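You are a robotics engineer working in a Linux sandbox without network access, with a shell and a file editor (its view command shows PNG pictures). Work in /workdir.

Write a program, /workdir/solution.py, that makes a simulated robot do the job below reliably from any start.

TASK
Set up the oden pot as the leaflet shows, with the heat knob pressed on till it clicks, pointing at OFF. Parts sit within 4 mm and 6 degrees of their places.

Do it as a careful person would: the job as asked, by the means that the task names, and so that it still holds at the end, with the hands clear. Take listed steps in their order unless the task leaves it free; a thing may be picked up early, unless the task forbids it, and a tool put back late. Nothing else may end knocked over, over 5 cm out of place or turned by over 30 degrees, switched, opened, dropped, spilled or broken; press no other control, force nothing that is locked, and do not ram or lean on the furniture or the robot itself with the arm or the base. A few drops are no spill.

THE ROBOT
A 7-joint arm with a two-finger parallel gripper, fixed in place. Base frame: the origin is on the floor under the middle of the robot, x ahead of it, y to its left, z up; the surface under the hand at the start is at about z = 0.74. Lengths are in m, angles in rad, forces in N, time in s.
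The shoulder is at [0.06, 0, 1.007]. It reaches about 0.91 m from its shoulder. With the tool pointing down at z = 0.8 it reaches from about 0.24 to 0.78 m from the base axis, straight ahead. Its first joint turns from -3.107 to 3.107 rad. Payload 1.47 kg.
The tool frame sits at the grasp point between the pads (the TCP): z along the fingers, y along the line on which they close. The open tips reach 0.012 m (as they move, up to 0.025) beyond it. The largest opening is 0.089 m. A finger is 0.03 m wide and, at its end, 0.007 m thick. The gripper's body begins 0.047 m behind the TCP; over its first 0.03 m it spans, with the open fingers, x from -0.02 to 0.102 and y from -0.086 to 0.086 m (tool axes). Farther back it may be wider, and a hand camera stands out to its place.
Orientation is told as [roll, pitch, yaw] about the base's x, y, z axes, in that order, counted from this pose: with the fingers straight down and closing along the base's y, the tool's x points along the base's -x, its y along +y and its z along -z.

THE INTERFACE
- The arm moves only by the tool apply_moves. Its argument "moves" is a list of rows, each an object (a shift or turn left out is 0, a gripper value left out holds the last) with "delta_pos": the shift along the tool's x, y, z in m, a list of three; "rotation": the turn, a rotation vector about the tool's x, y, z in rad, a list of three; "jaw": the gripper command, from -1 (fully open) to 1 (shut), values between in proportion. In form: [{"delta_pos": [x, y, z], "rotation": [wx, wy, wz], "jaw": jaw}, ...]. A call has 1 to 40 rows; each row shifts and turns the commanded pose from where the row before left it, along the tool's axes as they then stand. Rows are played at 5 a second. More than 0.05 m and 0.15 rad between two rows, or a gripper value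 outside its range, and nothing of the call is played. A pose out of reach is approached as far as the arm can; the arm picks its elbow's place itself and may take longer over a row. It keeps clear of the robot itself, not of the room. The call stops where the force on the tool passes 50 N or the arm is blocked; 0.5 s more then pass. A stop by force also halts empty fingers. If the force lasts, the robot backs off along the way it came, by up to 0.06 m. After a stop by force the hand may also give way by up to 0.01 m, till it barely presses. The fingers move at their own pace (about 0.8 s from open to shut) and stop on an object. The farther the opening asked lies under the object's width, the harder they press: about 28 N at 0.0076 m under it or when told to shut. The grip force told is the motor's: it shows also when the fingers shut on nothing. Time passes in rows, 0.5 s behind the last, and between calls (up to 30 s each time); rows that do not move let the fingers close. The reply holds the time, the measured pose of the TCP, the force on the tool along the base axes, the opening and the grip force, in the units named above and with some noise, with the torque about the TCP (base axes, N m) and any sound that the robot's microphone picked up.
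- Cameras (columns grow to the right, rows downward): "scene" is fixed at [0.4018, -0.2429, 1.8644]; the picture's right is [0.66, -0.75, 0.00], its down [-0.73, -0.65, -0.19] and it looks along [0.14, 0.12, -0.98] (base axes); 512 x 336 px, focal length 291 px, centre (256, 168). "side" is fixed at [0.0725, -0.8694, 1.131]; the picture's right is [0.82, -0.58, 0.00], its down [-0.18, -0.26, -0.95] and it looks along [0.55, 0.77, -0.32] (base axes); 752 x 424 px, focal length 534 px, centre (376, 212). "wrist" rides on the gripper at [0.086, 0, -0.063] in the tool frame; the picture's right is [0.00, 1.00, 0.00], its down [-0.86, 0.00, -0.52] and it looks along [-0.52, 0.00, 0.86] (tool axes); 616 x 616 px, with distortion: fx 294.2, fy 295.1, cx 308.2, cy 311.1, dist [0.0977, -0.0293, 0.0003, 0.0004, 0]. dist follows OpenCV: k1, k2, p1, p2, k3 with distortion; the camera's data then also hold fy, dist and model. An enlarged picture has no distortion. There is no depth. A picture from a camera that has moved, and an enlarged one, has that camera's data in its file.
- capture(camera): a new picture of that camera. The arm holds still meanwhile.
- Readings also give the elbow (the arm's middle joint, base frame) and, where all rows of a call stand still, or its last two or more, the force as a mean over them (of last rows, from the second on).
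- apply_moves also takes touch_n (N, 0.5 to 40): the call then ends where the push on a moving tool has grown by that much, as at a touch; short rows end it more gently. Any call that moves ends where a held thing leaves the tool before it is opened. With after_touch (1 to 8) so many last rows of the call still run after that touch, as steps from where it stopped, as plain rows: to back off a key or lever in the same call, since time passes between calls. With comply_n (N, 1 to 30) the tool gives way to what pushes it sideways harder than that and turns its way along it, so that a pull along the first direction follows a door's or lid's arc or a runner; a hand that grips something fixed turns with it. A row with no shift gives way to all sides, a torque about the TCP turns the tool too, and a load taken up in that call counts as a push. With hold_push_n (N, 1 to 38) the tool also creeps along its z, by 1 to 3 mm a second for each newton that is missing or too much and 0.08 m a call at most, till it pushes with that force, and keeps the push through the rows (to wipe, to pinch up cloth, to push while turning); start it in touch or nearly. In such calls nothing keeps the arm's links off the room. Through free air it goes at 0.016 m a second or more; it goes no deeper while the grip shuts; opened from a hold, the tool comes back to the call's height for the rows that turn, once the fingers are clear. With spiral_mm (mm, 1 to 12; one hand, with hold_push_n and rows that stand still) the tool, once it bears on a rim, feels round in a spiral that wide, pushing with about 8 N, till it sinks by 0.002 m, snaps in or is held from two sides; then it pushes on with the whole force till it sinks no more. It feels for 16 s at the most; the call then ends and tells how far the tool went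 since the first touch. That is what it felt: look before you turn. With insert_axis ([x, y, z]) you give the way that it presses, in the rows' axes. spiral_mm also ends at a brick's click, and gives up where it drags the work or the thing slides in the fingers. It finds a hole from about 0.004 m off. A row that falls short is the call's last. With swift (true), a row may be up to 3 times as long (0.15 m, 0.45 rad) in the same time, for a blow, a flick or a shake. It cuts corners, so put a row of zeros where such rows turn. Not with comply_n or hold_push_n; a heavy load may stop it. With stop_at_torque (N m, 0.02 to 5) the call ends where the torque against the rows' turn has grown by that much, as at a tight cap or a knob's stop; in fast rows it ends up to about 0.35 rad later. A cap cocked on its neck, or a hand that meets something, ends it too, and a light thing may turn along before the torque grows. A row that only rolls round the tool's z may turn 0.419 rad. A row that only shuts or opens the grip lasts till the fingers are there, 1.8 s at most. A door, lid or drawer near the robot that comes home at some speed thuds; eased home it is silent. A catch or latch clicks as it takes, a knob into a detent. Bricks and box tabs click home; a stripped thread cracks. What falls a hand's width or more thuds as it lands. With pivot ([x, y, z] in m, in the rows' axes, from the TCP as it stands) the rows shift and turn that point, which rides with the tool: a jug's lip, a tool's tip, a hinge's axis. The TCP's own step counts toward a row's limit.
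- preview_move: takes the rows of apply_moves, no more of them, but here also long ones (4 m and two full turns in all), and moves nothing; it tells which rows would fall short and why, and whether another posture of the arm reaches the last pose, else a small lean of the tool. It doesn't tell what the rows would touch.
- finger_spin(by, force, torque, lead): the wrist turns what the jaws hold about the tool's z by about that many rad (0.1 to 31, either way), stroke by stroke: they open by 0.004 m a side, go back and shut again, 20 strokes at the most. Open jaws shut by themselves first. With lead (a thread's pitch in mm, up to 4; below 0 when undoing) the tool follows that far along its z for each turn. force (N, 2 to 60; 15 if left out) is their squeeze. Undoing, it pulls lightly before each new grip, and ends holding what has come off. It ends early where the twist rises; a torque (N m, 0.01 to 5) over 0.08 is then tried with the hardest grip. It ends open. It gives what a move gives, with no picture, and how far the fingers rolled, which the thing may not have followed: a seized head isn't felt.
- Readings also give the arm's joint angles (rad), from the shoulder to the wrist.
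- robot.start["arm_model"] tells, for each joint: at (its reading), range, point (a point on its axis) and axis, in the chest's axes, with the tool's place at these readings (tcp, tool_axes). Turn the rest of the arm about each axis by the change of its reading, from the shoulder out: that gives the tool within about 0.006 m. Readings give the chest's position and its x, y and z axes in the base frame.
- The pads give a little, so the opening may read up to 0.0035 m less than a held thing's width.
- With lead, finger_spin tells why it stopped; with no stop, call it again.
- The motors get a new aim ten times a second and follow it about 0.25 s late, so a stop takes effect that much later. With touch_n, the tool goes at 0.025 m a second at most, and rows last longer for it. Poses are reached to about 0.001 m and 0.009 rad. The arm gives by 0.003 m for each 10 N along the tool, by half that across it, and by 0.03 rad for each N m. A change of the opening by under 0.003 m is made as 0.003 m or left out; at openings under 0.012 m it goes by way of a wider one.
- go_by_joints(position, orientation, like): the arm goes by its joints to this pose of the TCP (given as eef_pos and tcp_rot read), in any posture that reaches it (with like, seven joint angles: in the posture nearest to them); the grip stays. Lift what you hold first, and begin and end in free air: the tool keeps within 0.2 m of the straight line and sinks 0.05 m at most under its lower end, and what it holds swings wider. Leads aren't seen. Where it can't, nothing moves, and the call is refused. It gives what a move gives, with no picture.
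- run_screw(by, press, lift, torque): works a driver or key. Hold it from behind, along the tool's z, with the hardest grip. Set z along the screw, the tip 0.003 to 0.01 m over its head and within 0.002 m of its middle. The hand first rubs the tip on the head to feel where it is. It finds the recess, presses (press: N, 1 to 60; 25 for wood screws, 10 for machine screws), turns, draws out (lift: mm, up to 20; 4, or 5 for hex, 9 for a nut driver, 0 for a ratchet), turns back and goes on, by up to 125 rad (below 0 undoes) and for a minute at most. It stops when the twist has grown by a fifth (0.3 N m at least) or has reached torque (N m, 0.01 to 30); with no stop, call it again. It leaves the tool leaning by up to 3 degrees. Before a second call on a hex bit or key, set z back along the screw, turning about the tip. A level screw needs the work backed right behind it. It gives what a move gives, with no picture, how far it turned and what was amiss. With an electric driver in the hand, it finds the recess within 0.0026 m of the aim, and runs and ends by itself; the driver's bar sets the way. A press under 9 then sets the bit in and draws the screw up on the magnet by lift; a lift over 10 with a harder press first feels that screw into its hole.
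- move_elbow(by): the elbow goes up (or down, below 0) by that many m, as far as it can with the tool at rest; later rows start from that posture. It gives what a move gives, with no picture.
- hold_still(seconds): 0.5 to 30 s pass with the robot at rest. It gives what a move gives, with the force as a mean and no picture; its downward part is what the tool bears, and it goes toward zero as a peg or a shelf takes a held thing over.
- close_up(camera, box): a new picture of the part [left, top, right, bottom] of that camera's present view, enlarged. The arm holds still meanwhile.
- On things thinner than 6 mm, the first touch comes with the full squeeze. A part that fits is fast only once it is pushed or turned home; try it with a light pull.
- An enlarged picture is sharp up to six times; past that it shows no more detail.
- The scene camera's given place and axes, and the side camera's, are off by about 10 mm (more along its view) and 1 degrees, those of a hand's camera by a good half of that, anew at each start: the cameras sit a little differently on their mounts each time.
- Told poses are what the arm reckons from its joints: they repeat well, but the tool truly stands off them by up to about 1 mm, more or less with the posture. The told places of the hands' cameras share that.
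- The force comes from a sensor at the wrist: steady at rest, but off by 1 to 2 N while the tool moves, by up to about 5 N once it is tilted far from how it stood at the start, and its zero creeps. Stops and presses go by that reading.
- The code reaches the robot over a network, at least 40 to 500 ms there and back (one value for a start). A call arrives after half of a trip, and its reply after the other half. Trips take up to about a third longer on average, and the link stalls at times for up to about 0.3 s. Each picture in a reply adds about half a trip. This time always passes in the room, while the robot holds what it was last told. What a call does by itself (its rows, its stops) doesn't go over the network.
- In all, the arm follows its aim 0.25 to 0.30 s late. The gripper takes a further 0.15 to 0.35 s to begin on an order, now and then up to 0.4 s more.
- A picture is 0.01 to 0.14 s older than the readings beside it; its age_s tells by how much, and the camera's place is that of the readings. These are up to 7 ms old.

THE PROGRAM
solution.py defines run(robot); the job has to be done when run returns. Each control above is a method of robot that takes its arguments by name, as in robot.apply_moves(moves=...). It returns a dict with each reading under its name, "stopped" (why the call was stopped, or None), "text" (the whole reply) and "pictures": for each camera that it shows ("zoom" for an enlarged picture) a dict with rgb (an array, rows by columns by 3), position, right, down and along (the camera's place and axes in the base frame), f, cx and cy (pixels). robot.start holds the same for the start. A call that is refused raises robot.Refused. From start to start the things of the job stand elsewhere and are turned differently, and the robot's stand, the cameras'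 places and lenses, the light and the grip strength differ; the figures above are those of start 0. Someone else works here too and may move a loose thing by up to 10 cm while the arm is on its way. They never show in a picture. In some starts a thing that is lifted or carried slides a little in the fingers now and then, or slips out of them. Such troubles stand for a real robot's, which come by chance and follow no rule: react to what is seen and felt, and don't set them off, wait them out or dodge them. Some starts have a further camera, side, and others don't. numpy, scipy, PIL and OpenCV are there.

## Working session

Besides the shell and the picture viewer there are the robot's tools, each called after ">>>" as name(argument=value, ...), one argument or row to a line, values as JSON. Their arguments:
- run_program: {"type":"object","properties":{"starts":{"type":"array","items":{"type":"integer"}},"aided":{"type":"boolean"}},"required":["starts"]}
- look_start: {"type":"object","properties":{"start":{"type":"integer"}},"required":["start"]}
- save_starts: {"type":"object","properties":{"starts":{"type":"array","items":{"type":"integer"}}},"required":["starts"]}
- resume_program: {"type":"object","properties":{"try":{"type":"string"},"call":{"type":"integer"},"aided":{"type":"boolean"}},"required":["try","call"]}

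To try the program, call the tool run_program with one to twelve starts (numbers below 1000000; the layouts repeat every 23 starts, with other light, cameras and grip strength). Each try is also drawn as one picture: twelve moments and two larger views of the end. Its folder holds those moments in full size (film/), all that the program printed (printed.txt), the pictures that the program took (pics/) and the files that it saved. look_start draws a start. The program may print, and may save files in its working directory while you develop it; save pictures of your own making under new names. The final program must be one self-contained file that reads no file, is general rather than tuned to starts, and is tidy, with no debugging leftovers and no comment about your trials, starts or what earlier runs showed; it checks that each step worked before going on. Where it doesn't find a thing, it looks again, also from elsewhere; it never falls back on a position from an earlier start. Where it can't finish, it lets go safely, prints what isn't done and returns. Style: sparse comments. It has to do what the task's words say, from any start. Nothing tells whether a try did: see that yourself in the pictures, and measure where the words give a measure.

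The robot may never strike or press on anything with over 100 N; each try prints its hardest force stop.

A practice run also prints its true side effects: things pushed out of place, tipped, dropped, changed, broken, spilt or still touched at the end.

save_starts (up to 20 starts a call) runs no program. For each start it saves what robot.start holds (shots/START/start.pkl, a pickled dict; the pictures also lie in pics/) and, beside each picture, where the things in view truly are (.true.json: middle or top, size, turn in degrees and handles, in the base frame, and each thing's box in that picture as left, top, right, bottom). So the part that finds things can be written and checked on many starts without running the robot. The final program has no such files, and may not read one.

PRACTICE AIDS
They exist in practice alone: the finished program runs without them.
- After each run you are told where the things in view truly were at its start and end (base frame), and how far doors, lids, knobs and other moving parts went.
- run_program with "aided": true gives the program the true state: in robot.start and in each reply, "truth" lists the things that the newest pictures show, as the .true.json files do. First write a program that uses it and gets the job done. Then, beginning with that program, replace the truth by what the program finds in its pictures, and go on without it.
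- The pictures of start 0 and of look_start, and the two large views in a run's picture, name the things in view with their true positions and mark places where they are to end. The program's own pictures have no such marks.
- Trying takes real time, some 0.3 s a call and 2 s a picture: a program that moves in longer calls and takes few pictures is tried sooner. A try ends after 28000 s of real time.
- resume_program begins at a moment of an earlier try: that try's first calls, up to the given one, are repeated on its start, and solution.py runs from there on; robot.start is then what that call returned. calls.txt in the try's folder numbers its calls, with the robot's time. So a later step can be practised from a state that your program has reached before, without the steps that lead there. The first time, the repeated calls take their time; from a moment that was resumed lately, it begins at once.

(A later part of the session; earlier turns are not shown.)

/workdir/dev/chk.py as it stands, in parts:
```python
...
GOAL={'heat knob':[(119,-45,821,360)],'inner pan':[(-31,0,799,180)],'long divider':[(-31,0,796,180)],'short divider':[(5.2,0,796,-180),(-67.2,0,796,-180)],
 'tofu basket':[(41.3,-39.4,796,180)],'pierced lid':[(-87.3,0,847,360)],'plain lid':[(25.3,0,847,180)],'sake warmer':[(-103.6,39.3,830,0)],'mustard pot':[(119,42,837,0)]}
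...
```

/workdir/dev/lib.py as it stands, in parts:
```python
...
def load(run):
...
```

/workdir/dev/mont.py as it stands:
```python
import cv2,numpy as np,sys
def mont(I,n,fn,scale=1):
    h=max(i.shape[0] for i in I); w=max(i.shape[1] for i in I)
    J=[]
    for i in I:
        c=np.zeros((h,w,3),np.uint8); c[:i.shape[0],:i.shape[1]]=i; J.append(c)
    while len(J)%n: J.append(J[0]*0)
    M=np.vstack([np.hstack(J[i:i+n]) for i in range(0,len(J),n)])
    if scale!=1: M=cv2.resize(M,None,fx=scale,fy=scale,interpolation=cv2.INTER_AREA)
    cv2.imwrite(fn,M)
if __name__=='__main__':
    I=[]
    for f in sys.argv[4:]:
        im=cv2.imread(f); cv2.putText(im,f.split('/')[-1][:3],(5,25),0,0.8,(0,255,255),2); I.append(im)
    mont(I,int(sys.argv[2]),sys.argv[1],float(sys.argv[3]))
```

```bash
cd /workdir/dev; sed -n 400,800p src/g_job.py; cat src/z_aid.py src/zz_run.py src/x1.py; cat chk.py er.py ed.py n.sh
```

```text
        if self.follow_pot(views):
            self.review(views[1:], thing)
        place = self.nearest_place(thing, thing.pose)
        views, others = [views[0], self.enlarge(views[0], Thing(kind, place))], self.around(thing)
        level, quality = fit(kind, place, views, others, (place, LEVEL / 4))
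        free = fit(kind, level, views, others, (level @ kind.middle, FREE / 4))
        note('check free %.2f' % free[1], thing, Match(0, quality, level))
        if quality > max(0.5, free[1] - 0.1):
            thing.pose = level
            if self.in_place(thing):
                return True
        self.follow_pot(self.study(thing)[::2])
        return self.in_place(thing, 0.003)

    def review(self, views, newest):
        """Reopens the step of a part that has been pushed from its place, unless another part keeps it there."""
        for part, cover in ((self.basket, self.plain), (self.pierced, self.warmer), (self.plain, None), (self.warmer, None), (self.mustard, None)):
            if part.placed and self.in_sight(part, views):
                kept = self.refit(part, views) > 0.3 and self.in_place(part, 0.003, 0.0033)
                part.placed = kept or (cover is not None and (cover is newest or cover.placed))
                if not part.placed:
                    note('REOPENED', part, None)

    def perches(self, kind):
        """Poses in which a divider lies across a corner of the pan, with an edge free to be taken by its faces."""
        poses = []
        for x, y, twist, shift, roll, end in product((1, -1), (1, -1), (0, 0.3, -0.3), (15, -15), (1, -1), (0, PI)):
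            corner = self.pan.pose @ upright(0.11 * x, 0.08 * y, 0.0715, np.arctan2(y, x))
            middle = corner @ upright(-0.032, shift * MM, 0, PI / 2 + twist + end)
            poses.append(middle @ inverse(kind.middle) @ kind.rolled(roll * PI / 2))
        return poses

    def free_spots(self, thing):
        """Bare spots on the table within easy reach, the nearest first."""
        room = (thing.kind.height / 2 if thing.kind is WARMER else thing.kind.radius) + 0.03
        relief = Relief(self.around(thing), room)
        spots = [from_polar([radius, azimuth, TABLE, 0, 0, 0])[:3, 3]
                 for radius in np.arange(0.36, 0.66, 0.03) for azimuth in np.arange(-1.2, 1.2, 0.06)]
        spots = [spot for spot in spots if relief.gap(spot[None]) > -0.001 and self.inset(spot) > room]
        return sorted(spots, key=lambda spot: np.linalg.norm(spot - thing.pose[:3, 3]))

    def free_places(self, thing, planner, lying=False):
        """Where a grasp could stand or lay a thing, so that it is easier to take from there."""
        kind, spots = thing.kind, self.free_spots(thing)
        poses = [upright(*spot, yaw) for spot in spots[:15] + spots[15::4] for yaw in np.arange(16) * PI / 8]
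        options = np.array(poses + (self.perches(kind) if kind in (LONG, SHORT) else [])).reshape(-1, 4, 4)
        goals, verdicts = variants(kind, self.place_of(thing)), {}

        def easy(number, place):
            if number not in verdicts:
                onward = poses[number // 16 * 16:][:16] if lying else goals
                limit = 2.3 if lying else 4.5 if number >= len(poses) else 1.0
                verdicts[number] = planner.transfer(Thing(kind, place), lambda _: onward, lying, limit)[0]
            return verdicts[number]

        def places(grasp):
            candidates = options
            if lying:
                # Laid down by a quarter turn about the closing line, with its top along x.
                line = grasp.hold[1, :3] * np.sign(np.cross(grasp.hold[1, :3], UP) @ -grasp.hold[2, :3])
                R = np.array([UP, -line, np.cross(UP, -line)])
                candidates = options @ frame((0, 0, grasp.grip.width * MM / 2), R) @ inverse(kind.middle)
            tools = candidates @ inverse(grasp.hold)
            costs = 4 * np.linalg.norm(tools[:, :3, 3] - grasp.tool[:3, 3], axis=1) - (tools[:, :3, :3] * grasp.tool[:3, :3]).sum((1, 2)) / 4
            for number in np.argsort(costs):
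                if verdicts.get(number, True) and planner.strain(tools[number], grasp.grip) is not None and easy(number, candidates[number]):
                    return [candidates[number]]
            return []
        return places

    # ---- handling

    def plan(self, thing):
        """A grasp, the place that it brings the thing to, and whether that is the thing's own."""
        planner, kind = Planner(self.arm, self.around(thing) + self.fences), thing.kind
        if not kind.round or tilt_of(thing.pose) < 0.2:
            goals = variants(kind, self.place_of(thing))
            grasp, place = planner.transfer(thing, lambda _: goals)
            if grasp:
                return grasp, place, True
        grasp, place = planner.transfer(thing, self.free_places(thing, planner), rough=True)
        if grasp is None and tilt_of(thing.pose) > 0.2 and kind in (KNOB, BASKET, WARMER, MUSTARD):
            grasp, place = planner.transfer(thing, self.free_places(thing, planner, lying=True), rough=True)
        return grasp, place, False

    def plan_push(self, thing):
        """A push that brings a thing to where it can be taken, or nearer to there; None if there is no room for one."""
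        pose, spots = thing.pose, np.array(self.free_spots(thing)).reshape(-1, 3)
        pushes = Planner(self.arm, self.around(thing) + self.fences).pushes(thing)
        pushes.sort(key=lambda push: np.linalg.norm(spots - (pose @ thing.kind.middle)[:3, 3] - push.shift, axis=1).min(initial=1)
                    + 0.4 * np.linalg.norm(push.shift))
        for push in pushes[:12]:
            thing.pose = shifted(pose, *push.shift)
            grasp, thing.pose = self.plan(thing)[0], pose
            if grasp:
                return push
        return pushes[0] if pushes else None

    def push(self, thing, push):
        """Slides a thing along with the shut fingertips."""
        arm = self.arm
        note('push %s from %s %s' % (push.shift, to_polar(push.first), push.drag), thing, None)
        thing.past_pushes.append(push)
        arm.set_opening(0)
        self.travel(arm.within_reach(shifted(push.first, z=0.06)))
        arm.line(shifted(push.first, z=0.02))
        arm.line(shifted(push.first, z=-0.004), pace=0.004, touch_n=4)
        if arm.pose[2, 3] < push.first[2, 3] + (0.012 if push.drag else 0.004):
            arm.settle(shifted(arm.aim, z=0.0003))
            arm.line(shifted(arm.aim, *(push.last - push.first)[:3, 3]), pace=0.005, **{'hold_push_n': 4} if push.drag else {'touch_n': 10})
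            arm.aim = frame(arm.pose[:3, 3], arm.aim[:3, :3])
            thing.pose = shifted(thing.pose, *(push.shift + (arm.aim - push.last)[:3, 3] * [1, 1, 0]))
            arm.line(shifted(arm.aim, *0.005 * (UP if push.drag else -unit(push.shift))))
        thing.failed_holds.clear()
        self.withdraw()

    def confirm(self, thing, grasp):
        """A last look before the fingers go down. Gives the tool pose for the thing as it now stands."""
        views, others, kind = [self.capture()], self.around(thing), thing.kind
        freedom = (upright(*grasp.tool[:3, 3]), np.array([0.0015, 0.0015, 0.0003, 0.003, 0.003, 0.02]))
        pose, quality = fit(kind, thing.pose, views, others, freedom)
        note('confirm', thing, Match(0, quality, pose))
        if quality < 0.72 and tilt_of(pose) < 0.01:
            rival = match(kind, scatter(kind, thing.pose, 0.104, 0.008), views, others, self.shade, count=12)
            note('rival', thing, rival)
            if rival.quality > quality + 0.1 and np.linalg.norm(rival.pose[:3, 3] - pose[:3, 3]) > 0.002:
                thing.pose = rival.pose
                raise Trouble('it has been moved')
        if quality < 0.3:
            raise Trouble('it is no longer there')
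        tool, thing.pose = pose @ inverse(thing.pose) @ grasp.tool, pose
        return frame(tool[:3, 3], about_z(wrap(yaw_of(tool @ inverse(grasp.tool))) * bool(kind.period)) @ grasp.tool[:3, :3])

    def take(self, thing, grasp):
        """Closes the fingers on a thing."""
        arm, grip, tool, way = self.arm, grasp.grip, grasp.tool, way_out(grasp.tool)
        arm.set_opening(grip.opening * MM)
        top = apply(thing.pose, thing.kind.skin)[:, 2].max()
        tips = apply(tool, np.vstack([solid.corners for solid in finger_solids(arm.width)]))[:, 2].min()
        above = arm.within_reach(shifted(tool, *(way * (top - tips + 0.025 if way is UP else 0.05))))
        try:
            self.travel(above)
        except Trouble:
            thing.failed_holds.append(grasp.hold)
            raise
        if tilt_of(thing.pose) < 0.2:
            tool = self.confirm(thing, grasp)
            above = shifted(above, *(tool - grasp.tool)[:3, 3])
            arm.line(above)
        blocked = arm.line(shifted(tool, *(0.002 * way)), pace=0.01, touch_n=5)
        if not blocked and grip.side % PI:
            # A flat plate is taken with the fingertips just over what it lies on.
            arm.line(shifted(tool, z=-0.006), pace=0.004, touch_n=5)
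            tool = frame(arm.pose[:3, 3] + UP * (tip_reach(grip.width * MM) - tip_reach(arm.width) + 0.0005), tool[:3, :3])
        if not blocked:
            arm.settle(tool)
            if abs(arm.set_opening(0) - grip.width * MM) < max(0.002, 0.1 * grip.width * MM):
                self.held, self.grasp = thing, grasp
                return
        thing.failed_holds.append(grasp.hold)
        arm.set_opening(grip.opening * MM)
        arm.line(above, pace=0.015)
        raise Trouble('the fingers met something on the way' if blocked else 'the fingers did not close on it as they should')

    def pick(self, thing, grasp):
        self.take(thing, grasp)
        way = way_out(grasp.tool) if abs(grasp.tool[2, 1]) < 0.5 else UP
        self.expect(self.arm.line(shifted(self.arm.aim, *(0.015 * way)), pace=0.006))

    def check_hold(self, view):
        """Measures how the thing lies in the fingers, where the camera can tell."""
        thing, tool = self.held, view.tool
        if thing.kind not in (PAN, LONG, SHORT, BASKET):
            freedom, before = (tool @ PAD, np.array([0.002, 0.0005, 0.004, 0.004, 0.05, 0.01])), tool @ self.grasp.hold
            fits = [(*fit(thing.kind, shifted(before, z=-drop), [view], [], freedom, before, (0.003, 0.002, 0.0012, 0.0008, 0.0005)), drop)
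                    for drop in (0, 0.003, 0.006, 0.01, 0.014)]
            pose, quality, _ = max(fits, key=lambda found: found[1] - 3 * found[2])
            note('hold', thing, Match(0, quality, pose))
            if quality > 0.45:
                thing.pose, self.grasp = pose, self.grasp._replace(hold=inverse(tool) @ pose)

    def over(self, thing, place):
        """The tool pose that holds a thing just clear above a place."""
        lift = 0.022 - Relief(self.around(thing), 0.01).gap(apply(place, thing.kind.skin))
        return shifted(place @ inverse(self.grasp.hold), z=lift)

    def put(self, thing, place):
        """Sets the held thing in its own place; tells whether it went in."""
        for _ in range(3):
            self.travel(self.over(thing, place))
            view = self.capture()
            self.check_hold(view)
            if not self.follow_pot([view]):
                self.find_pot()
                self.travel(self.over(thing, self.nearest_place(thing, place)))
            elif thing.kind is WARMER:
                self.refit(self.pierced, [view])
            place = self.nearest_place(thing, place)
            self.expect(self.arm.settle(self.over(thing, place)))
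            if self.seat(thing, place):
                self.let_go()
                return True
        return False

    def put_aside(self, thing, place):
        self.travel(self.over(thing, place))
        self.check_hold(self.capture())
        self.expect(self.arm.settle(self.over(thing, place)))
        self.lower(place @ inverse(self.grasp.hold))
        self.let_go()

    def lower(self, tool):
        """Lowers the held thing until something bears it; tells how far the tool then is above a pose."""
        arm, rest = self.arm, self.arm.feel()
        for _ in range(8):
            stopped = arm.line(shifted(tool, z=-0.004), pace=0.008, touch_n=3)
            self.expect(None)
            height = arm.pose[2, 3] - tool[2, 3]
            if not stopped or height < 0.0025:
                break
            self.expect(arm.line(shifted(arm.aim, z=-0.0015)))
            force = arm.feel() - rest
            note('lower h %.1f f %s' % (height / MM, force), self.held, None)
            if force[2] > 1.5:
                self.expect(arm.line(shifted(arm.aim, z=0.001)))
                break
        note('lowered h %.1f' % (height / MM), self.held, None)
        return height

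    def seat(self, thing, place):
        """Lowers the held thing into a place. Where it catches on an edge, it feels round for the way in."""
        arm, tool = self.arm, place @ inverse(self.grasp.hold)
        slack = 0.021 if thing.kind in (PAN, LONG, SHORT, BASKET) else 0.0035
        for tries in range(3):
            if self.lower(tool) < slack:
                return True
            if tries < 2:
                arm.play([arm.aim] * 5, hold_push_n=6, spiral_mm=4, insert_axis=(-arm.aim[2, :3]).tolist())
                note('spiral %s %s' % ((arm.pose[:3, 3] - tool[:3, 3]) / MM, arm.reply['text'][:260].replace('\n', ' ')), thing, None)
                self.expect(None)
                arm.aim, tool = frame(arm.pose[:3, 3], tool[:3, :3]), shifted(tool, *(arm.pose - tool)[:2, 3])
                self.expect(arm.line(shifted(arm.aim, z=0.001)))
        return False

    def let_go(self):
        arm = self.arm
        arm.set_opening(max(self.grasp.grip.opening * MM, arm.width))
        self.held = None
        if way_out(arm.aim) is not UP:
            arm.line(shifted(arm.aim, *(0.05 * way_out(arm.aim))), pace=0.012)
        self.withdraw()

    def withdraw(self):
        arm = self.arm
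        gap = Relief(self.around(), 0.01).gap(apply(arm.aim, self.hand_points()))
        arm.line(arm.within_reach(shifted(arm.aim, z=max(0.0, 0.012 - gap))), pace=0.015)

    def free_hand(self):
        """Sets down what the hand holds, and lifts the hand clear."""
        try:
            if self.held:
                planner = Planner(self.arm, self.around(self.held) + self.fences)
                for place in self.free_places(self.held, planner)(self.grasp):
                    self.put_aside(self.held, place)
        except Trouble as trouble:
            print(f'setting down: {trouble}')
        try:
            if self.held:
                self.lower(shifted(self.arm.aim, z=TABLE - self.arm.aim[2, 3]))
                self.let_go()
            self.withdraw()
        except Trouble as trouble:
            print(f'letting go: {trouble}')

    # ---- the knob

    def press_knob(self):
        """Presses the knob home with the shut fingertips, until it clicks."""
        arm = self.arm
        top = apply(self.place_of(self.knob), [0, 0, 0.0195])
        arm.set_opening(0)
        T = frame(top + [0, 0, tip_reach(0)], from_polar(to_polar(arm.aim) * [1, 1, 1, 0, 0, 1])[:3, :3])
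        self.travel(shifted(T, z=0.02))
        rest, push = arm.feel(), np.zeros(3)
        arm.line(shifted(T, z=-0.004), pace=0.005, touch_n=4)
        while not self.clicked() and push[2] < 46 and arm.aim[2, 3] > T[2, 3] - 0.025:
            step = np.r_[np.clip(push[:2] * 1e-4, -0.002, 0.002), -np.clip((47 - push[2]) * 2.5e-4, 0.0007, 0.004)]
            if arm.play([shifted(arm.aim, *step)] * 3):
                break
            push = np.array(arm.reply['force']) - rest
            note('press %s %s' % (push, (arm.pose[:3, 3] - T[:3, 3]) / MM), self.knob, None)
        arm.line(shifted(T, z=0.03), pace=0.008)

    def clicked(self):
        return any(word in sound for sound in self.arm.sounds for word in ('snap', 'click'))

    def turn_knob(self):
        """Turns the knob on its shaft until it points at OFF; tells whether it does."""
        knob = self.knob
        for _ in range(4):
            if abs(yaw_of(self.misfit(knob))) < 0.045:
                return True
            grasp, place, final = self.plan(knob)
            if not final:
                break
            self.take(knob, grasp)
            axis = frame(knob.pose[:3, 3])
            self.arm.line(axis @ frame(R=about_z(-yaw_of(self.misfit(knob)))) @ inverse(axis) @ self.arm.aim, stop_at_torque=0.3)
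            self.let_go()
            if not self.sits(knob):
                break
        return False

    def fasten_knob(self):
        for _ in range(2):
            if self.turn_knob() and not self.clicked():
                self.press_knob()
                if not self.sits(self.knob):
                    return False
        return self.clicked() and abs(yaw_of(self.misfit(self.knob))) < 0.07

    # ---- the steps

    def advance(self, thing):
        """Brings a part one step nearer to its place; tells whether it is there."""
        self.study(thing)
        if np.linalg.norm(self.misfit(thing)[:3, 3]) > 0.004 or not self.in_place(thing, 0.003):
            grasp, place, final = self.plan(thing)
            push = self.plan_push(thing) if grasp is None or len(thing.failed_holds) > 2 else None
            if push:
                self.push(thing, push)
                return False
            if grasp is None:
                thing.lose()
                thing.tries += 5
                raise Trouble('the hand cannot get at it')
            note('%s %s %s -> %s' % ('final' if final else 'fetch', np.array(grasp.grip, float), to_polar(grasp.tool), to_polar(place @ inverse(grasp.hold))), thing, None)
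            self.pick(thing, grasp)
            self.arm.sounds.clear()
            if not final:
                self.put_aside(thing, place)
                return False
            if not self.put(thing, place):
                raise Trouble('it does not go in')
            if not self.sits(thing):
                return False
        return thing is not self.knob or self.fasten_knob()

    def set_up(self):
        self.survey()
        while self.pending():
            thing = self.pending()[0]
            thing.tries += 1
            if thing.tries > 20:
                raise Stuck(f'the {thing.kind.name} would not go into its place')
            try:
                thing.placed = self.advance(thing)
            except Trouble as trouble:
                note(f'TROUBLE {trouble}', thing, None)
                self.free_hand()

    def pending(self):
        return [part for part in self.parts if not part.placed]


def run(robot):
    job = Job(robot)
    try:
        job.set_up()
    except (Trouble, Stuck, robot.Refused) as reason:
        job.free_hand()
        print(f'not done ({reason}):', ', '.join(part.kind.name for part in job.pending()))
    job.capture()


# ================= dev harness
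import pickle, time, traceback
np.set_printoptions(precision=2, suppress=True, linewidth=200)
LOG, TRUTH, TAG, PICS = [], {}, [''], [0]
class Spy:
    def __init__(s, robot):
        s.r, s.start, s.Refused, s.n, s.last = robot, robot.start, robot.Refused, 0, None
    def __getattr__(s, name):
        def call(**k):
            r = getattr(s.r, name)(**k); s.n += 1
            e = {a: b for a, b in r.items() if a not in ('pictures', 'text')}
            e.update(n=s.n, call=name, tag=TAG[0])
            if r.get('heard') or (r.get('stopped') and 'as much as was asked' not in r['stopped']): print('   !!', s.n, name, r.get('heard'), r.get('stopped'))
            if r.get('pictures'):
                cam, p = list(r['pictures'].items())[0]
                e.update(cam=cam, pic={a: b for a, b in p.items() if a != 'rgb'}, arm=s.last)
                if name == 'capture' and 'truth' in r: TRUTH['now'] = r['truth']
                PICS[0] += 1
            if 'eef_pos' in r: s.last = {a: r[a] for a in ('eef_pos', 'tcp_rot', 'width', 'joint angles')}
            LOG.append(e)
            return r
        return call
def true_poses(kind, truth=None):
    out = []
    for t in truth or TRUTH['now']:
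        if t['name'] == kind.name:
            z = t['centre'][2] - t['size'][2] / 2
            foot = .01 * (kind in (LONG, SHORT))
            if abs(z - TABLE - foot) < .002: z = TABLE + foot
            out.append((upright(*t['centre'][:2], z, np.radians(t['yaw'])), t))
    return out
def note(what, thing, found):
    txt = '%d/%d %s: %s' % (len(LOG), PICS[0] - 1, thing.kind.name, what)
    if found is not None and found.pose is not None:
        T = found.pose; txt += ' s%.2f q%.2f' % found[:2]
        if thing.pose is not None: txt += ' moved %s' % ((T[:3, 3] - thing.pose[:3, 3]) / MM).round(1)
        seen = [t for e in LOG[-12:] if e['call'] == 'capture' for t in e.get('truth', [])] if what.startswith('find') else TRUTH.get('now', [])
        c = true_poses(thing.kind, seen) if seen else []
        if c:
            p, t = min(c, key=lambda c: np.linalg.norm(c[0][:3, 3] - T[:3, 3])); d = (apply(T, [0, 0, thing.kind.height / 2]) - t['centre']) / MM
            dy = np.degrees(wrap(yaw_of(T) - yaw_of(p), thing.kind.period or 1e-6))
            txt += ' err %s y%.1f t%.0f/%d%s' % (d.round(1), dy, np.degrees(tilt_of(T)), t['tilt'], ' <<<' * int(thing.kind is not LEAFLET and (np.abs(d).max() > (8 if what == 'find' else 3) or abs(dy) > 4)))
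    if LOG: LOG[-1].setdefault('notes', []).append((what, thing.kind.name, thing.pose, found and tuple(found)))
    print(txt)
_run = globals().get("_run", run)
def _cap(self, _c=Scene.capture):
    v = _c(self); LOG[-1].update(world=[(t.kind.name, t.pose) for t in self.things], mount=self.mount.copy(), shade=self.shade)
    if self.held: LOG[-1]['hold'] = self.grasp.hold
    return v
Scene.capture = _cap
def run(robot):
    import contextlib, io
    t0 = time.time(); c0 = time.process_time(); out = io.StringIO()
    with contextlib.redirect_stdout(out):
        try: _run(Spy(robot))
        except Exception: print('CRASH', traceback.format_exc()[-1200:])
    text = out.getvalue(); pickle.dump(LOG, open('log.pkl', 'wb')); open('dev.txt', 'w').write(text)
    import resource
    print('real %.0f cpu %.0f calls %d MB %d' % (time.time() - t0, time.process_time() - c0, len(LOG), resource.getrusage(resource.RUSAGE_SELF).ru_maxrss / 1000), *[l[:60] for l in text.split('\n') if any(k in l for k in ('CRASH', 'TROUBLE', 'not done', 'REOPENED')) and 'forced' not in l][:8], sep='; ')

def drop_on_way(job, goal, row):
    arm = job.arm
    def play(poses, **k):
        batch = [arm.aim] + list(poses[:row + 3]); rows = []
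        for i, (a, b) in enumerate(zip(batch, batch[1:])):
            s = inverse(a) @ b; rows.append({'delta_pos': s[:3, 3].tolist(), 'rotation': rotvec(s).tolist()})
            if i == min(row, len(batch) - 2): rows[-1]['jaw'] = float(1 - (arm.width + .005) / 0.0445)
        arm.read(arm.robot.apply_moves(moves=rows)); arm.aim = arm.pose
        del arm.play
        arm.reply['stopped'] = 'left the tool'
        try: job.expect(None)
        except Trouble: raise Trouble('forced drop')
    arm.play = play
    job.cross(goal)

def _put(job, thing, place, _put=Job.put):
    rnd = job.__dict__.setdefault('rnd', np.random.default_rng(int(job.heater.pose[0, 3] * 1e6)))
    if not getattr(thing, 'dropped', 0):
        thing.dropped = 1; k = thing.kind; st = to_polar(job.arm.aim)
        mode = SCRIPT(k, rnd)
        note('forced ' + mode, thing, None)
        if mode == 'way':
            drop_on_way(job, job.over(thing, place), rnd.integers(2, 20))
        elif mode == 'early':
            drop_on_way(job, job.over(thing, place), rnd.integers(0, 4))
        elif mode == 'tilt':
            spot = job.free_spots(thing)[rnd.integers(0, 6)]; p = to_polar(frame(spot, DOWN))
            lean = -1.25 if k.sides else -.4
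            T = from_polar([max(p[0], .58), p[1], TABLE + .09 + .06 * (k is WARMER), 0, lean, 0])
            job.travel(T); drop_on_way(job, shifted(job.arm.aim, z=.002), 0)
        elif mode == 'flat':
            spot = job.free_spots(thing)[rnd.integers(0, 3)]; p = to_polar(frame(spot, DOWN))
            job.travel(from_polar([p[0], p[1], TABLE + .11, .6 * rnd.choice([-1, 1]), 0, rnd.uniform(-.5, .5)])); drop_on_way(job, shifted(job.arm.aim, z=.002), 0)
    return _put(job, thing, place)
Job.put = _put
def SCRIPT(k, rnd):
    return 'way' if rnd.random() < .7 else 'none'
import pickle,glob,sys,re,numpy as np
GOAL={'heat knob':[(119,-45,821,360)],'inner pan':[(-31,0,799,180)],'long divider':[(-31,0,796,180)],'short divider':[(5.2,0,796,-180),(-67.2,0,796,-180)],
 'tofu basket':[(41.3,-39.4,796,180)],'pierced lid':[(-87.3,0,847,360)],'plain lid':[(25.3,0,847,180)],'sake warmer':[(-103.6,39.3,830,0)],'mustard pot':[(119,42,837,0)]}
def verdict(T):
    H=[t for t in T if t['name']=='oden heater'][0]; a=np.radians(H['yaw']); R=np.array([[np.cos(a),np.sin(a)],[-np.sin(a),np.cos(a)]]); out=[]; worst=(0,''); wy=(0,''); n=0
    for t in T:
        if t['name'] in GOAL:
            n+=1; xy=R@(np.array(t['centre'][:2])-H['centre'][:2])*1000
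            g=min(GOAL[t['name']],key=lambda g:np.hypot(*(xy-g[:2]))); d=np.hypot(*(xy-g[:2])); dz=t['centre'][2]*1000-g[2]
            p=abs(g[3]); dy=0 if not p else (t['yaw']-H['yaw']-90*(g[3]<0)+p/2)%p-p/2
            worst=max(worst,(round(float(d),1),t['name'])); wy=max(wy,(abs(dy),t['name']))
            if d>4 or abs(dz)>1.5 or abs(dy)>5 or t.get('tilt',0)>4: out.append('%s d%.0f z%.0f y%.0f t%d'%(t['name'],d,dz,dy,t.get('tilt',0)))
    return ('OK' if not out and n==10 else 'FAIL(%d) %s'%(n,out))+' worst %s %s'%(worst,wy)
if __name__=='__main__':
  for d in sorted(sum([glob.glob('/workdir/runs/%s*'%a) for a in sys.argv[1:]],[])):
    L=pickle.load(open(d+'/log.pkl','rb')); txt=open(d+'/dev.txt').read()
    print(d.split('/')[-1],verdict(L[-1]['truth']) if 'truth' in L[-1] else '', 'snap' if any('snap' in str(e.get('heard')) for e in L) else 'NOSNAP', 'maxF %.0f'%max(np.linalg.norm(e['force']) for e in L if 'force' in e))
    for l in txt.split('\n'):
        if any(k in l for k in ('!!','TROUBLE','<<<','gone','spiral','fetch','push ','CRASH','REOP','not done','find pot','fallen','measure free')) and 'snap' not in l and not ('find s' in l and 'q0.[6-9]' in l): print('    ',re.sub(' +',' ',l)[:150])
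import pickle,glob,sys,numpy as np
from chk import GOAL
np.set_printoptions(precision=1,suppress=True,linewidth=200)
names=['heat knob','inner pan','long divider','tofu basket','pierced lid','plain lid','sake warmer','mustard pot']
print(' '*12,*['%-12s'%n[:11] for n in names]); A=[]
for d in sorted(sum([glob.glob('/workdir/runs/%s*'%a) for a in sys.argv[1:]],[])):
    L=pickle.load(open(d+'/log.pkl','rb')); T={t['name']:t for t in L[-1].get('truth',[])}
    if not all(n in T for n in names) or T['mustard pot']['centre'][2]<.83: continue
    H=T['oden heater']; W=[e for e in L if 'world' in e][-1]['world']; a=np.radians(H['yaw']); b=np.arctan2(W[0][1][1,0],W[0][1][0,0]); a=b
    R=np.array([[np.cos(a),np.sin(a)],[-np.sin(a),np.cos(a)]]); row=[];bel=[]
    for n in names:
        row.append(R@(np.array(T[n]['centre'][:2])-H['centre'][:2])*1000-GOAL[n][0][:2])
        p=[p for m,p in W if m==n][0]; bel.append(R@(p[:2,3]-W[0][1][:2,3])*1000-GOAL[n][0][:2])
    A.append([row,bel]); print(d.split('/')[-1].replace('_start','/').ljust(8),'true',*['%5.1f %4.1f  '%tuple(r) for r in row]); print(' '*8,'bel ',*['%5.1f %4.1f  '%tuple(r) for r in bel])
A=np.array(A); print('mean true',A[:,0].mean(0).ravel()); print('mean diff',(A[:,1]-A[:,0]).mean(0).ravel()); print('sd diff',(A[:,1]-A[:,0]).std(0).ravel())
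def sub(f,a,b,n=1):
    s=open('/workdir/dev/src/'+f).read(); assert s.count(a)>=1,(f,a); assert n!=1 or s.count(a)==1,(f,a,s.count(a)); open('/workdir/dev/src/'+f,'w').write(s.replace(a,b))
def between(f,a,b,new):
    s=open('/workdir/dev/src/'+f).read(); i=s.index(a); j=s.index(b,i) if b else len(s); open('/workdir/dev/src/'+f,'w').write(s[:i]+new+s[j:])
# short notes of a run: n.sh run [from] [to]
grep -v -E 'heater: pot s0.00 q0.[5-9]|refit s0.00 q0.[5-9]|refit s0.00 q0.00|: error |lower h|: press |confirm s0.00 q0.[6-9]|: rival|: find s[0-9.]* q0.[6-9]' /workdir/runs/$1/dev.txt | awk -F/ -v a=${2:-0} -v b=${3:-9999} '{n=$1; sub(/^ +!! /,"",n); n=n+0; if (n>=a && n<=b) print}' | sed -E 's/ +/ /g; s/s0.00 //; s/; the commanded pose is now the measured one//' | cut -c1-${4:-165}
```

```bash
cd /workdir/dev; ls ../runs | tail -40; python er.py 01[4-9] 02 2>&1 | tail -70
```

```text
015_start10
015_start2
015_start3
015_start5
015_start6
015_start9
016_start10
016_start2
016_start3
016_start5
016_start8
016_start9
017_start11
017_start12
017_start13
017_start6
018_start12
018_start3
019_start14
019_start15
020_start16
020_start17
020_start18
020_start19
021_start17
022_start17
023_start19
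024_start19
025_start16
026_start19
027_start19
028_start230
028_start231
028_start232
028_start233
028_start234
028_start235
             heat knob    inner pan    long divide  tofu basket  pierced lid  plain lid    sake warmer  mustard pot 
015/10   true   0.0  0.3     0.0  1.5     0.1  2.5    -1.0  2.4     0.3  2.1    -1.2  1.9    -0.5  3.7    -0.9  0.4  
         bel   -0.1 -0.4    -0.5  1.1    -0.4  1.7    -0.4  1.9    -0.2  2.0    -1.1  1.3    -1.3  2.3    -0.5 -0.5  
015/2    true  -0.2  0.5     0.1  0.2    -0.8 -0.2    -0.0 -0.7    -0.4 -0.0    -1.1 -0.5     0.2 -0.0     0.8 -0.6  
         bel   -0.7  0.4    -0.6  0.1    -1.4  0.7    -0.8 -0.2    -0.7  0.6    -1.2 -0.2     0.1  0.8     1.1  0.5  
015/3    true   1.0 -0.0     1.9  0.2     1.9 -0.8     1.9  0.1     2.1  0.3     2.7 -1.1     3.2 -0.7    -0.5  0.3  
         bel   -0.1  0.0     2.2 -0.5     0.5 -0.8     2.1  0.1     1.9 -0.6     2.2 -1.0     2.0 -0.9    -0.9  0.3  
015/5    true   0.4 -0.6     1.0 -2.6     1.0 -2.6     2.1 -3.2     2.3 -2.8     1.7 -2.4     3.1 -3.9     1.6  0.4  
         bel   -0.3 -0.2    -0.0 -1.7     1.3 -0.1     1.2 -0.5     1.3 -2.8     0.7 -2.3     1.5 -3.1     0.9  0.1  
015/9    true  -1.0  0.4     0.6  0.9    -0.5  1.8    -0.7  0.5     0.3  1.4    -0.1  0.4    -0.0  3.2    -0.6  0.3  
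         bel   -0.1  0.6     0.2  1.5    -1.0  0.5    -0.6  1.5     0.1  2.2    -0.3  1.1    -0.2  4.1    -0.4  0.9  
017/11   true   0.2 -0.2    -1.4  0.3    -1.6 -0.7    -3.1  0.6    -2.0 -0.4    -2.0  0.2    -0.3  0.3     0.5 -0.0  
         bel    0.1  0.1    -1.4  0.5    -1.9  0.2    -1.7  0.2    -2.2 -0.1    -2.0 -0.2    -0.9  0.3     1.2 -0.6  
017/12   true   0.2 -0.5     1.0 -0.3     1.8 -0.9     1.3 -0.6     1.7 -1.6    -0.9 -0.6     1.3 -1.2     0.6 -0.9  
         bel    0.2  0.2    -0.8  0.3     0.4  1.6     0.4  0.6    -0.5 -0.3    -0.4  0.2     0.2  0.9     0.1  0.2  
017/13   true  -0.5  0.7    -0.0  1.0    -0.1  2.0     1.9  2.7     0.2  0.2    -0.4  2.8    -0.7  0.4     0.7  0.8  
         bel    0.3  0.3     0.3  0.8     1.0  0.9     1.6  1.3     0.6 -0.0     0.5  1.7    -1.0 -0.0     1.0 -0.1  
017/6    true   0.1  1.5    -0.6  0.7    -0.6  0.7     1.4  3.1     0.3 -1.7    -2.1  0.9    -1.1 -2.5     0.5  0.8  
         bel   -0.1 -0.1    -0.4  0.1     0.2  0.5     0.8  1.3    -0.2 -0.8    -2.0  0.6    -1.2 -0.8    -0.1  0.2  
019/15   true  -0.4 -0.4     0.7 -1.1     0.7 -1.1     0.1 -0.2     1.0 -1.6    -0.6 -0.9     0.3 -1.3    -1.0 -0.7  
         bel    0.3  0.2     0.8 -0.2     1.3 -0.5     0.2  1.1     0.9 -0.6    -0.6  0.1     0.3 -0.2    -0.5  0.5  
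020/18   true  -0.4  0.9    -1.0  0.3    -1.0  0.3     0.4  2.0     0.3 -0.2    -0.3  0.8     2.0  1.7     0.4  0.9  
         bel    0.2  0.4    -0.3 -0.6     0.7 -0.3     0.8  0.7     0.4 -0.6    -0.4  0.1     1.1  0.9     0.8  0.5  
028/231  true  -0.1  1.2    -1.1  1.7    -1.9  2.8    -1.3  2.2    -2.4  2.1    -1.7  2.6    -3.4  2.8     0.6  1.0  
         bel    0.1  0.4    -1.3  2.6    -1.6  2.7    -1.8  2.0    -2.4  1.7    -2.0  2.2    -4.1  1.7     0.7  0.5  
028/232  true  -0.2  0.3     1.1 -1.5     1.5 -2.4     2.7 -3.8     0.5 -1.6    -0.6 -1.4     1.2 -1.7     0.8 -0.7  
         bel   -0.2 -0.0     1.7 -1.2     1.6 -1.7     1.4 -3.1     0.3 -1.0    -0.5 -0.9     0.6 -0.5     0.8 -0.1  
028/233  true   0.0  0.1     0.9  0.2     2.0  1.1     0.1  2.2     0.2  1.4     1.8  1.0     0.2 -0.5     1.5  0.2  
         bel    0.2  0.1     0.6  0.6     0.9  1.2    -0.2  1.7    -0.6  1.1     1.1  0.6    -0.4 -0.5     0.8  0.1  
028/234  true   0.6  0.1    -2.0  0.9    -2.1  1.9    -0.0  3.8    -1.8  1.9    -2.3  0.8    -0.9  2.1     0.6  0.2  
         bel    0.2  0.3    -1.7 -0.1    -0.1 -1.8     0.4  2.8    -1.7  1.0    -2.8  0.2    -1.2  0.9     0.4  0.2  
028/235  true   0.4 -0.5     1.0  0.4     1.0  0.4     0.2 -0.1     2.3  0.1     0.7  1.7     2.1  1.0     0.5 -0.5  
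         bel    0.1 -0.1     1.6 -0.1    -0.2  1.0     0.4 -0.7     1.5 -0.2     0.6  1.3     1.0  0.2     0.4 -1.0  
mean true [ 0.   0.2  0.1  0.2  0.1  0.3  0.4  0.7  0.3 -0.  -0.4  0.4  0.4  0.2  0.4  0.1]
mean diff [-0.  -0.1 -0.1  0.  -0.   0.1 -0.1 -0.  -0.4  0.1 -0.1 -0.1 -0.6  0.2 -0.  -0. ]
sd diff [0.5 0.6 0.6 0.6 1.  1.4 0.7 1.2 0.6 0.7 0.4 0.6 0.5 1.  0.4 0.7]
```

View /workdir/start0/pics/000_side.png

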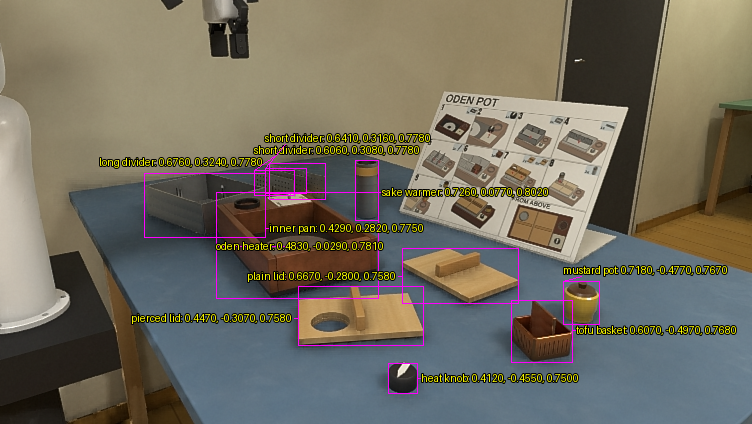

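```bash
cd /workdir/dev; cat src/x_resume.py; cat resume.txt; cat lib.py | head -40; for s in 232 234; do grep -n -E "basket|pierced lid: (measure|final)" ../runs/028_start$s/dev.txt | cut -c1-190 | tail -12; done
```

```text
def _run(robot):
    import glob, os
    s = robot.start
    for f in sorted(glob.glob('/workdir/runs/*/log.pkl')):
        if not any(k in f for k in open('/workdir/dev/resume.txt').read().split()): continue
        L = pickle.load(open(f, 'rb')); hit = [i for i, e in enumerate(L) if 'eef_pos' in e and abs(e['t'] - s['t']) < .3 and np.allclose(e['eef_pos'], s['eef_pos'], atol=5e-4)]
        if hit: break
    e = [e for e in L[hit[0]:] if 'world' in e][0]
    if 'arm_model' not in s:
        s0 = pickle.load(open('/workdir/shots/%d/start.pkl' % (int(f.split('start')[1].split('/')[0]) % 23), 'rb')); print('model from shots')
        robot.start = dict(s, arm_model=s0['arm_model'])
    job = Job(robot); job.mount[:] = e['mount']; job.shade = e['shade']
    for t, (n, p) in zip(job.things, e['world']): t.pose = p
    for t in job.parts:
        t.placed = bool(t.pose is not None and np.linalg.norm(job.misfit(t)[:3, 3]) < .004)
        if not t.placed: break
    def survey():
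        job.map_table(job.sweep(0))
    job.survey = survey
    stop = job.pending()[0]; pend = job.pending
    job.pending = lambda: [] if stop.placed else pend()
    try: job.set_up()
    except (Trouble, Stuck, robot.Refused) as reason:
        job.free_hand(); print(f'not done ({reason})')
    job.capture()
020_start17 020_start19 020_start16
import pickle,glob,os,sys,types,json,time
import cv2,numpy as np
sys.path.insert(0,'/workdir/dev')
from mont import mont
SRC=[f for f in sorted(os.listdir('/workdir/dev/src')) if f[0] in 'abcdefg' and f.endswith('.py')]+['z_aid.py']
for f in SRC: exec(compile(open('/workdir/dev/src/'+f).read(),f,'exec'))
def load(run):
    d='/workdir/runs/'+run; L=pickle.load(open(d+'/log.pkl','rb'))
    F=sorted([f for f in glob.glob(d+'/pics/*.png') if not os.path.basename(f).startswith('000')],key=lambda f:int(os.path.basename(f).split('_')[0]))
    P=[e for e in L if 'pic' in e]; F=F[-len(P):]; assert len(P)==len(F),(len(P),len(F))
    last=None
    for i,(e,f) in enumerate(zip(P,F)):
        e['file']=f; e['i']=i
        if e['call']=='capture': last=e
        elif 'truth' in last: e['truth']=last['truth']
        if 'hold' in last: e['hold']=last['hold']
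    return P
def tool_of(a): return frame(a['eef_pos'],Rotation.from_euler('xyz',a['tcp_rot']).as_matrix()@np.diag([-1.,1,-1]))
def view(e,mount):
    p=dict(e['pic'],rgb=cv2.imread(e['file'])[:,:,::-1].copy()); return View(p,mount,tool_of(e['arm']),e['arm']['width'])
def im(e,txt=None):
    a=cv2.imread(e['file']); cv2.putText(a,txt or '%d %s'%(e['i'],e['tag']),(5,20),0,.6,(0,255,255),2); return a
def show(I,n,s=1,f='a'): mont(I,n,f'/workdir/pics/{f}.png',s)
KINDS=[HEATER,STAND,KNOB,PAN,LONG,SHORT,BASKET,PIERCED,PLAIN,WARMER,MUSTARD]
def resting(pose,z=1e-5,tilt=1e-5): return pose,np.array([.02,.02,z,tilt,tilt,.3])
def draw(v,kind,pose,others=(),img=None,col=(0,255,0)):
    img=v.rgb[:,:,::-1].copy() if img is None else img
    for u in v.project(apply(pose,v.shown(kind,pose,others)[:,:3])): cv2.circle(img,(int(u[0]*16),int(u[1]*16)),18,col,-1,cv2.LINE_AA,4)
    return img
def rectify(v,T,x0,x1,z0,z1,res,y=0,ax=(0,2)):
    a,b=np.meshgrid(np.arange(x0,x1,res)+res/2,np.arange(z1,z0,-res)-res/2); X=np.full(a.shape+(3,),float(y)); X[...,ax[0]]=a; X[...,ax[1]]=b
    u=v.project(apply(T,X*MM)).astype(np.float32); im=cv2.remap(v.rgb,u[...,0],u[...,1],cv2.INTER_LINEAR)[:,:,::-1].copy()
    k=10 if res<.6 else 50
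    for x in range(int(np.ceil(x0/k))*k,int(x1),k):
        cv2.line(im,(int((x-x0)/res),0),(int((x-x0)/res),6),(0,255,255),1); cv2.putText(im,str(x),(int((x-x0)/res)-8,16),0,.33,(0,255,255),1)
    for z in range(int(np.ceil(z0/k))*k,int(z1),k):
        cv2.line(im,(0,int((z1-z)/res)),(6,int((z1-z)/res)),(0,255,255),1); cv2.putText(im,str(z),(8,int((z1-z)/res)+4),0,.33,(0,255,255),1)
    return im
10:34/14 tofu basket: find s1.59 q0.67 err [ 0.4 -0.7  0.5] y0.5 t0/0
80:248/64 tofu basket: measure s2.54 q0.75 moved [ 0.  -0.7  0. ] err [ 0.5 -1.4  0.5] y0.1 t0/0
81:248/64 tofu basket: final [ 0.    0.    1.57 36.    4.   22.    0.    0.    0.  ] [ 0.63 -0.74  0.8   0.    0.   -0.87] -> [ 0.37 -0.05  0.83  0.    0.    1.12]
82:252/65 tofu basket: confirm s0.00 q0.80 moved [-0.2  1.4 -0. ] err [0.3 0.  0.5] y0.1 t0/0
85:265/66 tofu basket: lowered h 0.6
88:273/69 tofu basket: check free 0.81 s0.00 q0.79 moved [ 0.1 -0.3 -0.6] err [-0.4 -1.2  0. ] y0.3 t0/0
89:273/69 tofu basket: error [ 0.36 -1.28  0.  ] -0.0
90:278/71 pierced lid: measure s3.02 q0.95 moved [-0.4  0.1  0. ] err [ 0.2 -0.6  0. ] y-0.3 t0/0
95:299/75 pierced lid: measure s3.05 q0.93 moved [ 0.9  0.1 -0. ] err [ 0.3 -0.1  0.4] y0.4 t0/0
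96:299/75 pierced lid: final [ 0.    0.    1.57 17.   12.   35.    0.    0.    0.  ] [ 0.47 -0.83  0.79 -0.1  -0.28 -0.34] -> [ 0.3  -0.37  0.87 -0.3   0.04 -1.7 ]
104:323/79 tofu basket: refit s0.00 q0.83 moved [ 0.3 -0.   0. ] err [-0.3 -1.6  0. ] y-0.1 t0/0
105:323/79 tofu basket: error [ 0.62 -1.45  0.  ] -0.3
96:311/69 tofu basket: lowered h 1.1
98:330/75 tofu basket: measure free s2.98 q0.71 moved [-0.2  1.  -1.1] err [0.1 0.7 0.5] y-0.5 t0/0
99:330/75 tofu basket: final [ 0.    0.    1.57 36.    4.   22.    0.    0.    0.  ] [ 0.66 -0.6   0.8   0.   -0.    0.59] -> [ 0.44 -0.07  0.83  0.    0.   -1.52]
100:334/76 tofu basket: confirm s0.00 q0.72 moved [-0.3 -0.1 -0.1] err [-0.2  0.7  0.4] y-0.5 t0/0
101:334/76 tofu basket: rival s1.10 q0.71 moved [-0.4 -0.1 -0. ] err [-0.3  0.6  0.5] y-0.7 t0/0
104:346/77 tofu basket: lowered h 1.1
107:354/80 tofu basket: check free 0.87 s0.00 q0.87 moved [-1.8 -0.5 -1.1] err [-1.3  1.4  0. ] y0.5 t0/0
108:354/80 tofu basket: error [ 0.64 -0.24 -0.  ] -0.3
109:359/82 pierced lid: measure s2.96 q0.97 moved [ 0.4 -0.3  0. ] err [ 0.   0.5 -0. ] y-0.2 t0/0
110:359/82 pierced lid: final [ 0.    0.    1.57 17.   12.   35.    0.    0.    0.  ] [ 0.39 -0.74  0.78  0.    0.    1.33] -> [ 0.49  0.2   0.87  0.    0.   -1.8 ]
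122:394/86 tofu basket: refit s0.00 q0.74 moved [ 0.8  0.5 -0. ] err [-1.1  0.5  0. ] y0.1 t0/0
123:394/86 tofu basket: error [ 2.1   2.51 -0.  ] 0.2
```

```bash
cd /workdir/dev; cat > tr.py <<'E'
import pickle,sys,numpy as np
from chk import GOAL
L=pickle.load(open('/workdir/runs/%s/log.pkl'%sys.argv[1],'rb')); names=sys.argv[2:]; last=None
for e in L:
    if 'world' not in e or 'truth' not in e: continue
    T={t['name']:t for t in e['truth']}; W=e['world']
    if 'oden heater' not in T or W[0][1] is None: continue
    H=T['oden heater']; a=np.arctan2(W[0][1][1,0],W[0][1][0,0]); R=np.array([[np.cos(a),np.sin(a)],[-np.sin(a),np.cos(a)]]); s=''
    for n in names:
        n=[k for k in GOAL if n in k][0]
        if n in T:
            d=R@(np.array(T[n]['centre'][:2])-H['centre'][:2])*1000-GOAL[n][0][:2]; p=[p for m,p in W if m==n][0]
            if np.abs(d).max()<15 and p is not None: s+='%s %.1f %.1f z%.0f (bel %.1f %.1f) | '%(n[:9],*d,T[n]['centre'][2]*1000-GOAL[n][0][2],*(R@(p[:2,3]-W[0][1][:2,3])*1000-GOAL[n][0][:2]))
    if s and s!=last: print(e['n'],s,'H',H['centre'][:2],np.round((W[0][1][:2,3]-H['centre'][:2])*1000,1))
    last=s
E
python tr.py 028_start234 pan basket; python tr.py 028_start232 pan basket
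```

```text
132 inner pan 0.0 -1.0 z67 (bel -0.6 0.4) |  H [0.533, 0.009] [-0.6  1.3]
140 inner pan -0.0 0.3 z0 (bel 0.5 1.0) |  H [0.533, 0.009] [0.2 1.4]
145 inner pan -0.0 -0.0 z0 (bel -0.1 -0.4) |  H [0.533, 0.009] [-0.4  1. ]
191 inner pan -0.0 0.1 z0 (bel 0.1 0.0) |  H [0.533, 0.009] [-0.6  0.9]
197 inner pan -0.0 -0.1 z0 (bel 0.0 -0.9) |  H [0.533, 0.009] [-0.6  1.3]
238 inner pan -0.1 0.9 z0 (bel -0.2 -1.0) |  H [0.533, 0.009] [-0.3  0.8]
243 inner pan -0.0 1.0 z0 (bel 0.3 0.3) |  H [0.533, 0.009] [-0.1  1.5]
288 inner pan 0.0 -1.0 z0 (bel 0.5 0.1) |  H [0.533, 0.009] [-0.1  1.7]
293 inner pan 0.0 -1.1 z0 (bel -0.1 1.3) |  H [0.533, 0.009] [-0.   1.3]
343 inner pan 0.0 -1.1 z0 (bel -0.1 1.3) | tofu bask 1.0 1.8 z88 (bel 0.2 2.3) |  H [0.533, 0.009] [-0.   1.3]
352 inner pan 0.0 -1.0 z0 (bel -0.3 1.5) | tofu bask 0.9 2.8 z0 (bel -0.3 3.3) |  H [0.533, 0.009] [-0.1  0.7]
358 inner pan 0.0 -1.0 z0 (bel -0.2 1.4) | tofu bask 0.9 2.8 z0 (bel 0.9 2.0) |  H [0.533, 0.009] [-0.5  1.3]
393 inner pan -2.0 1.2 z0 (bel -0.2 1.4) | tofu bask -0.4 3.4 z0 (bel 0.9 2.0) |  H [0.533, 0.009] [0.3 1.3]
398 inner pan -2.0 0.9 z0 (bel -1.7 0.4) | tofu bask -0.1 3.8 z0 (bel 0.4 2.8) |  H [0.533, 0.009] [-0.1  0.9]
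422 inner pan -2.0 0.9 z0 (bel -1.7 0.4) | tofu bask -0.0 3.8 z0 (bel 0.4 2.8) |  H [0.533, 0.009] [0.1 0.9]
462 inner pan -2.0 0.9 z0 (bel -1.7 -0.1) | tofu bask -0.0 3.8 z0 (bel 0.4 2.8) |  H [0.533, 0.009] [0.1 0.9]
467 inner pan -2.0 0.9 z0 (bel -1.7 -0.1) | tofu bask -0.1 3.8 z0 (bel 0.4 2.8) |  H [0.533, 0.009] [-0.1  1.1]
490 inner pan -2.0 0.8 z0 (bel -1.7 -0.1) | tofu bask -0.0 3.8 z0 (bel 0.4 2.8) |  H [0.533, 0.009] [0.1 1.1]
496 inner pan -2.0 0.9 z0 (bel -1.7 -0.1) | tofu bask -0.1 3.8 z0 (bel 0.4 2.8) |  H [0.533, 0.009] [-0.2  1.1]
517 inner pan -2.0 1.0 z0 (bel -1.7 -0.1) | tofu bask -0.2 3.6 z0 (bel 0.4 2.8) |  H [0.533, 0.009] [-0.1  0.9]
520 inner pan -2.0 0.9 z0 (bel -1.7 -0.1) | tofu bask -0.0 3.8 z0 (bel 0.4 2.8) |  H [0.533, 0.009] [-0.5  0.8]
110 inner pan 1.1 -1.6 z67 (bel -0.0 -0.3) |  H [0.376, -0.037] [ 0.5 -0.5]
122 inner pan 1.1 -1.5 z0 (bel 0.1 0.0) |  H [0.376, -0.037] [ 1.  -0.7]
128 inner pan 1.1 -1.5 z0 (bel 0.9 -1.3) |  H [0.376, -0.037] [ 1.  -0.6]
177 inner pan 1.1 -1.6 z0 (bel 1.8 -1.7) |  H [0.376, -0.037] [ 0.3 -0.7]
183 inner pan 1.1 -1.4 z0 (bel 1.2 -1.5) |  H [0.376, -0.037] [ 1.3 -0.1]
211 inner pan 1.1 -1.6 z0 (bel 1.0 -2.1) |  H [0.376, -0.037] [ 0.4 -0.2]
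217 inner pan 1.1 -1.5 z0 (bel 1.1 -1.4) |  H [0.376, -0.037] [ 1.1 -0.6]
241 inner pan 1.1 -1.6 z0 (bel 1.7 -2.0) |  H [0.376, -0.037] [ 0.1 -1.1]
247 inner pan 1.1 -1.6 z0 (bel 0.9 -2.2) |  H [0.376, -0.037] [ 0.6 -0.5]
262 inner pan 1.1 -1.6 z0 (bel 0.9 -2.2) | tofu bask 2.4 -2.8 z88 (bel 1.9 -2.0) |  H [0.376, -0.037] [ 0.6 -0.5]
271 inner pan 1.1 -1.6 z0 (bel 1.3 -2.2) | tofu bask 2.9 -3.6 z0 (bel 2.1 -2.8) |  H [0.376, -0.037] [ 0.7 -0.6]
277 inner pan 1.1 -1.4 z0 (bel 1.1 -1.3) | tofu bask 2.6 -3.9 z0 (bel 1.3 -2.8) |  H [0.376, -0.037] [ 1.1 -0.5]
322 inner pan 1.1 -1.5 z0 (bel 2.0 -1.3) | tofu bask 2.7 -3.8 z0 (bel 1.3 -2.8) |  H [0.376, -0.037] [-0.5 -0.7]
328 inner pan 1.1 -1.5 z0 (bel 0.9 -1.4) | tofu bask 2.7 -3.9 z0 (bel 1.4 -3.1) |  H [0.376, -0.037] [ 1.  -0.8]
350 inner pan 1.1 -1.6 z0 (bel 1.7 -1.1) | tofu bask 2.9 -3.6 z0 (bel 1.4 -3.1) |  H [0.376, -0.037] [ 0.1 -0.4]
355 inner pan 1.1 -1.5 z0 (bel 1.7 -1.1) | tofu bask 2.7 -3.9 z0 (bel 1.4 -3.1) |  H [0.376, -0.037] [ 1.  -0.6]
378 inner pan 1.1 -1.6 z0 (bel 1.7 -1.1) | tofu bask 2.8 -3.7 z0 (bel 1.4 -3.1) |  H [0.376, -0.037] [ 0.2 -0.8]
383 inner pan 1.1 -1.5 z0 (bel 1.7 -1.1) | tofu bask 2.7 -3.9 z0 (bel 1.4 -3.1) |  H [0.376, -0.037] [ 1.1 -0.4]
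406 inner pan 1.1 -1.5 z0 (bel 1.7 -1.2) | tofu bask 2.7 -3.8 z0 (bel 1.4 -3.1) |  H [0.376, -0.037] [ 1. -1.]
```

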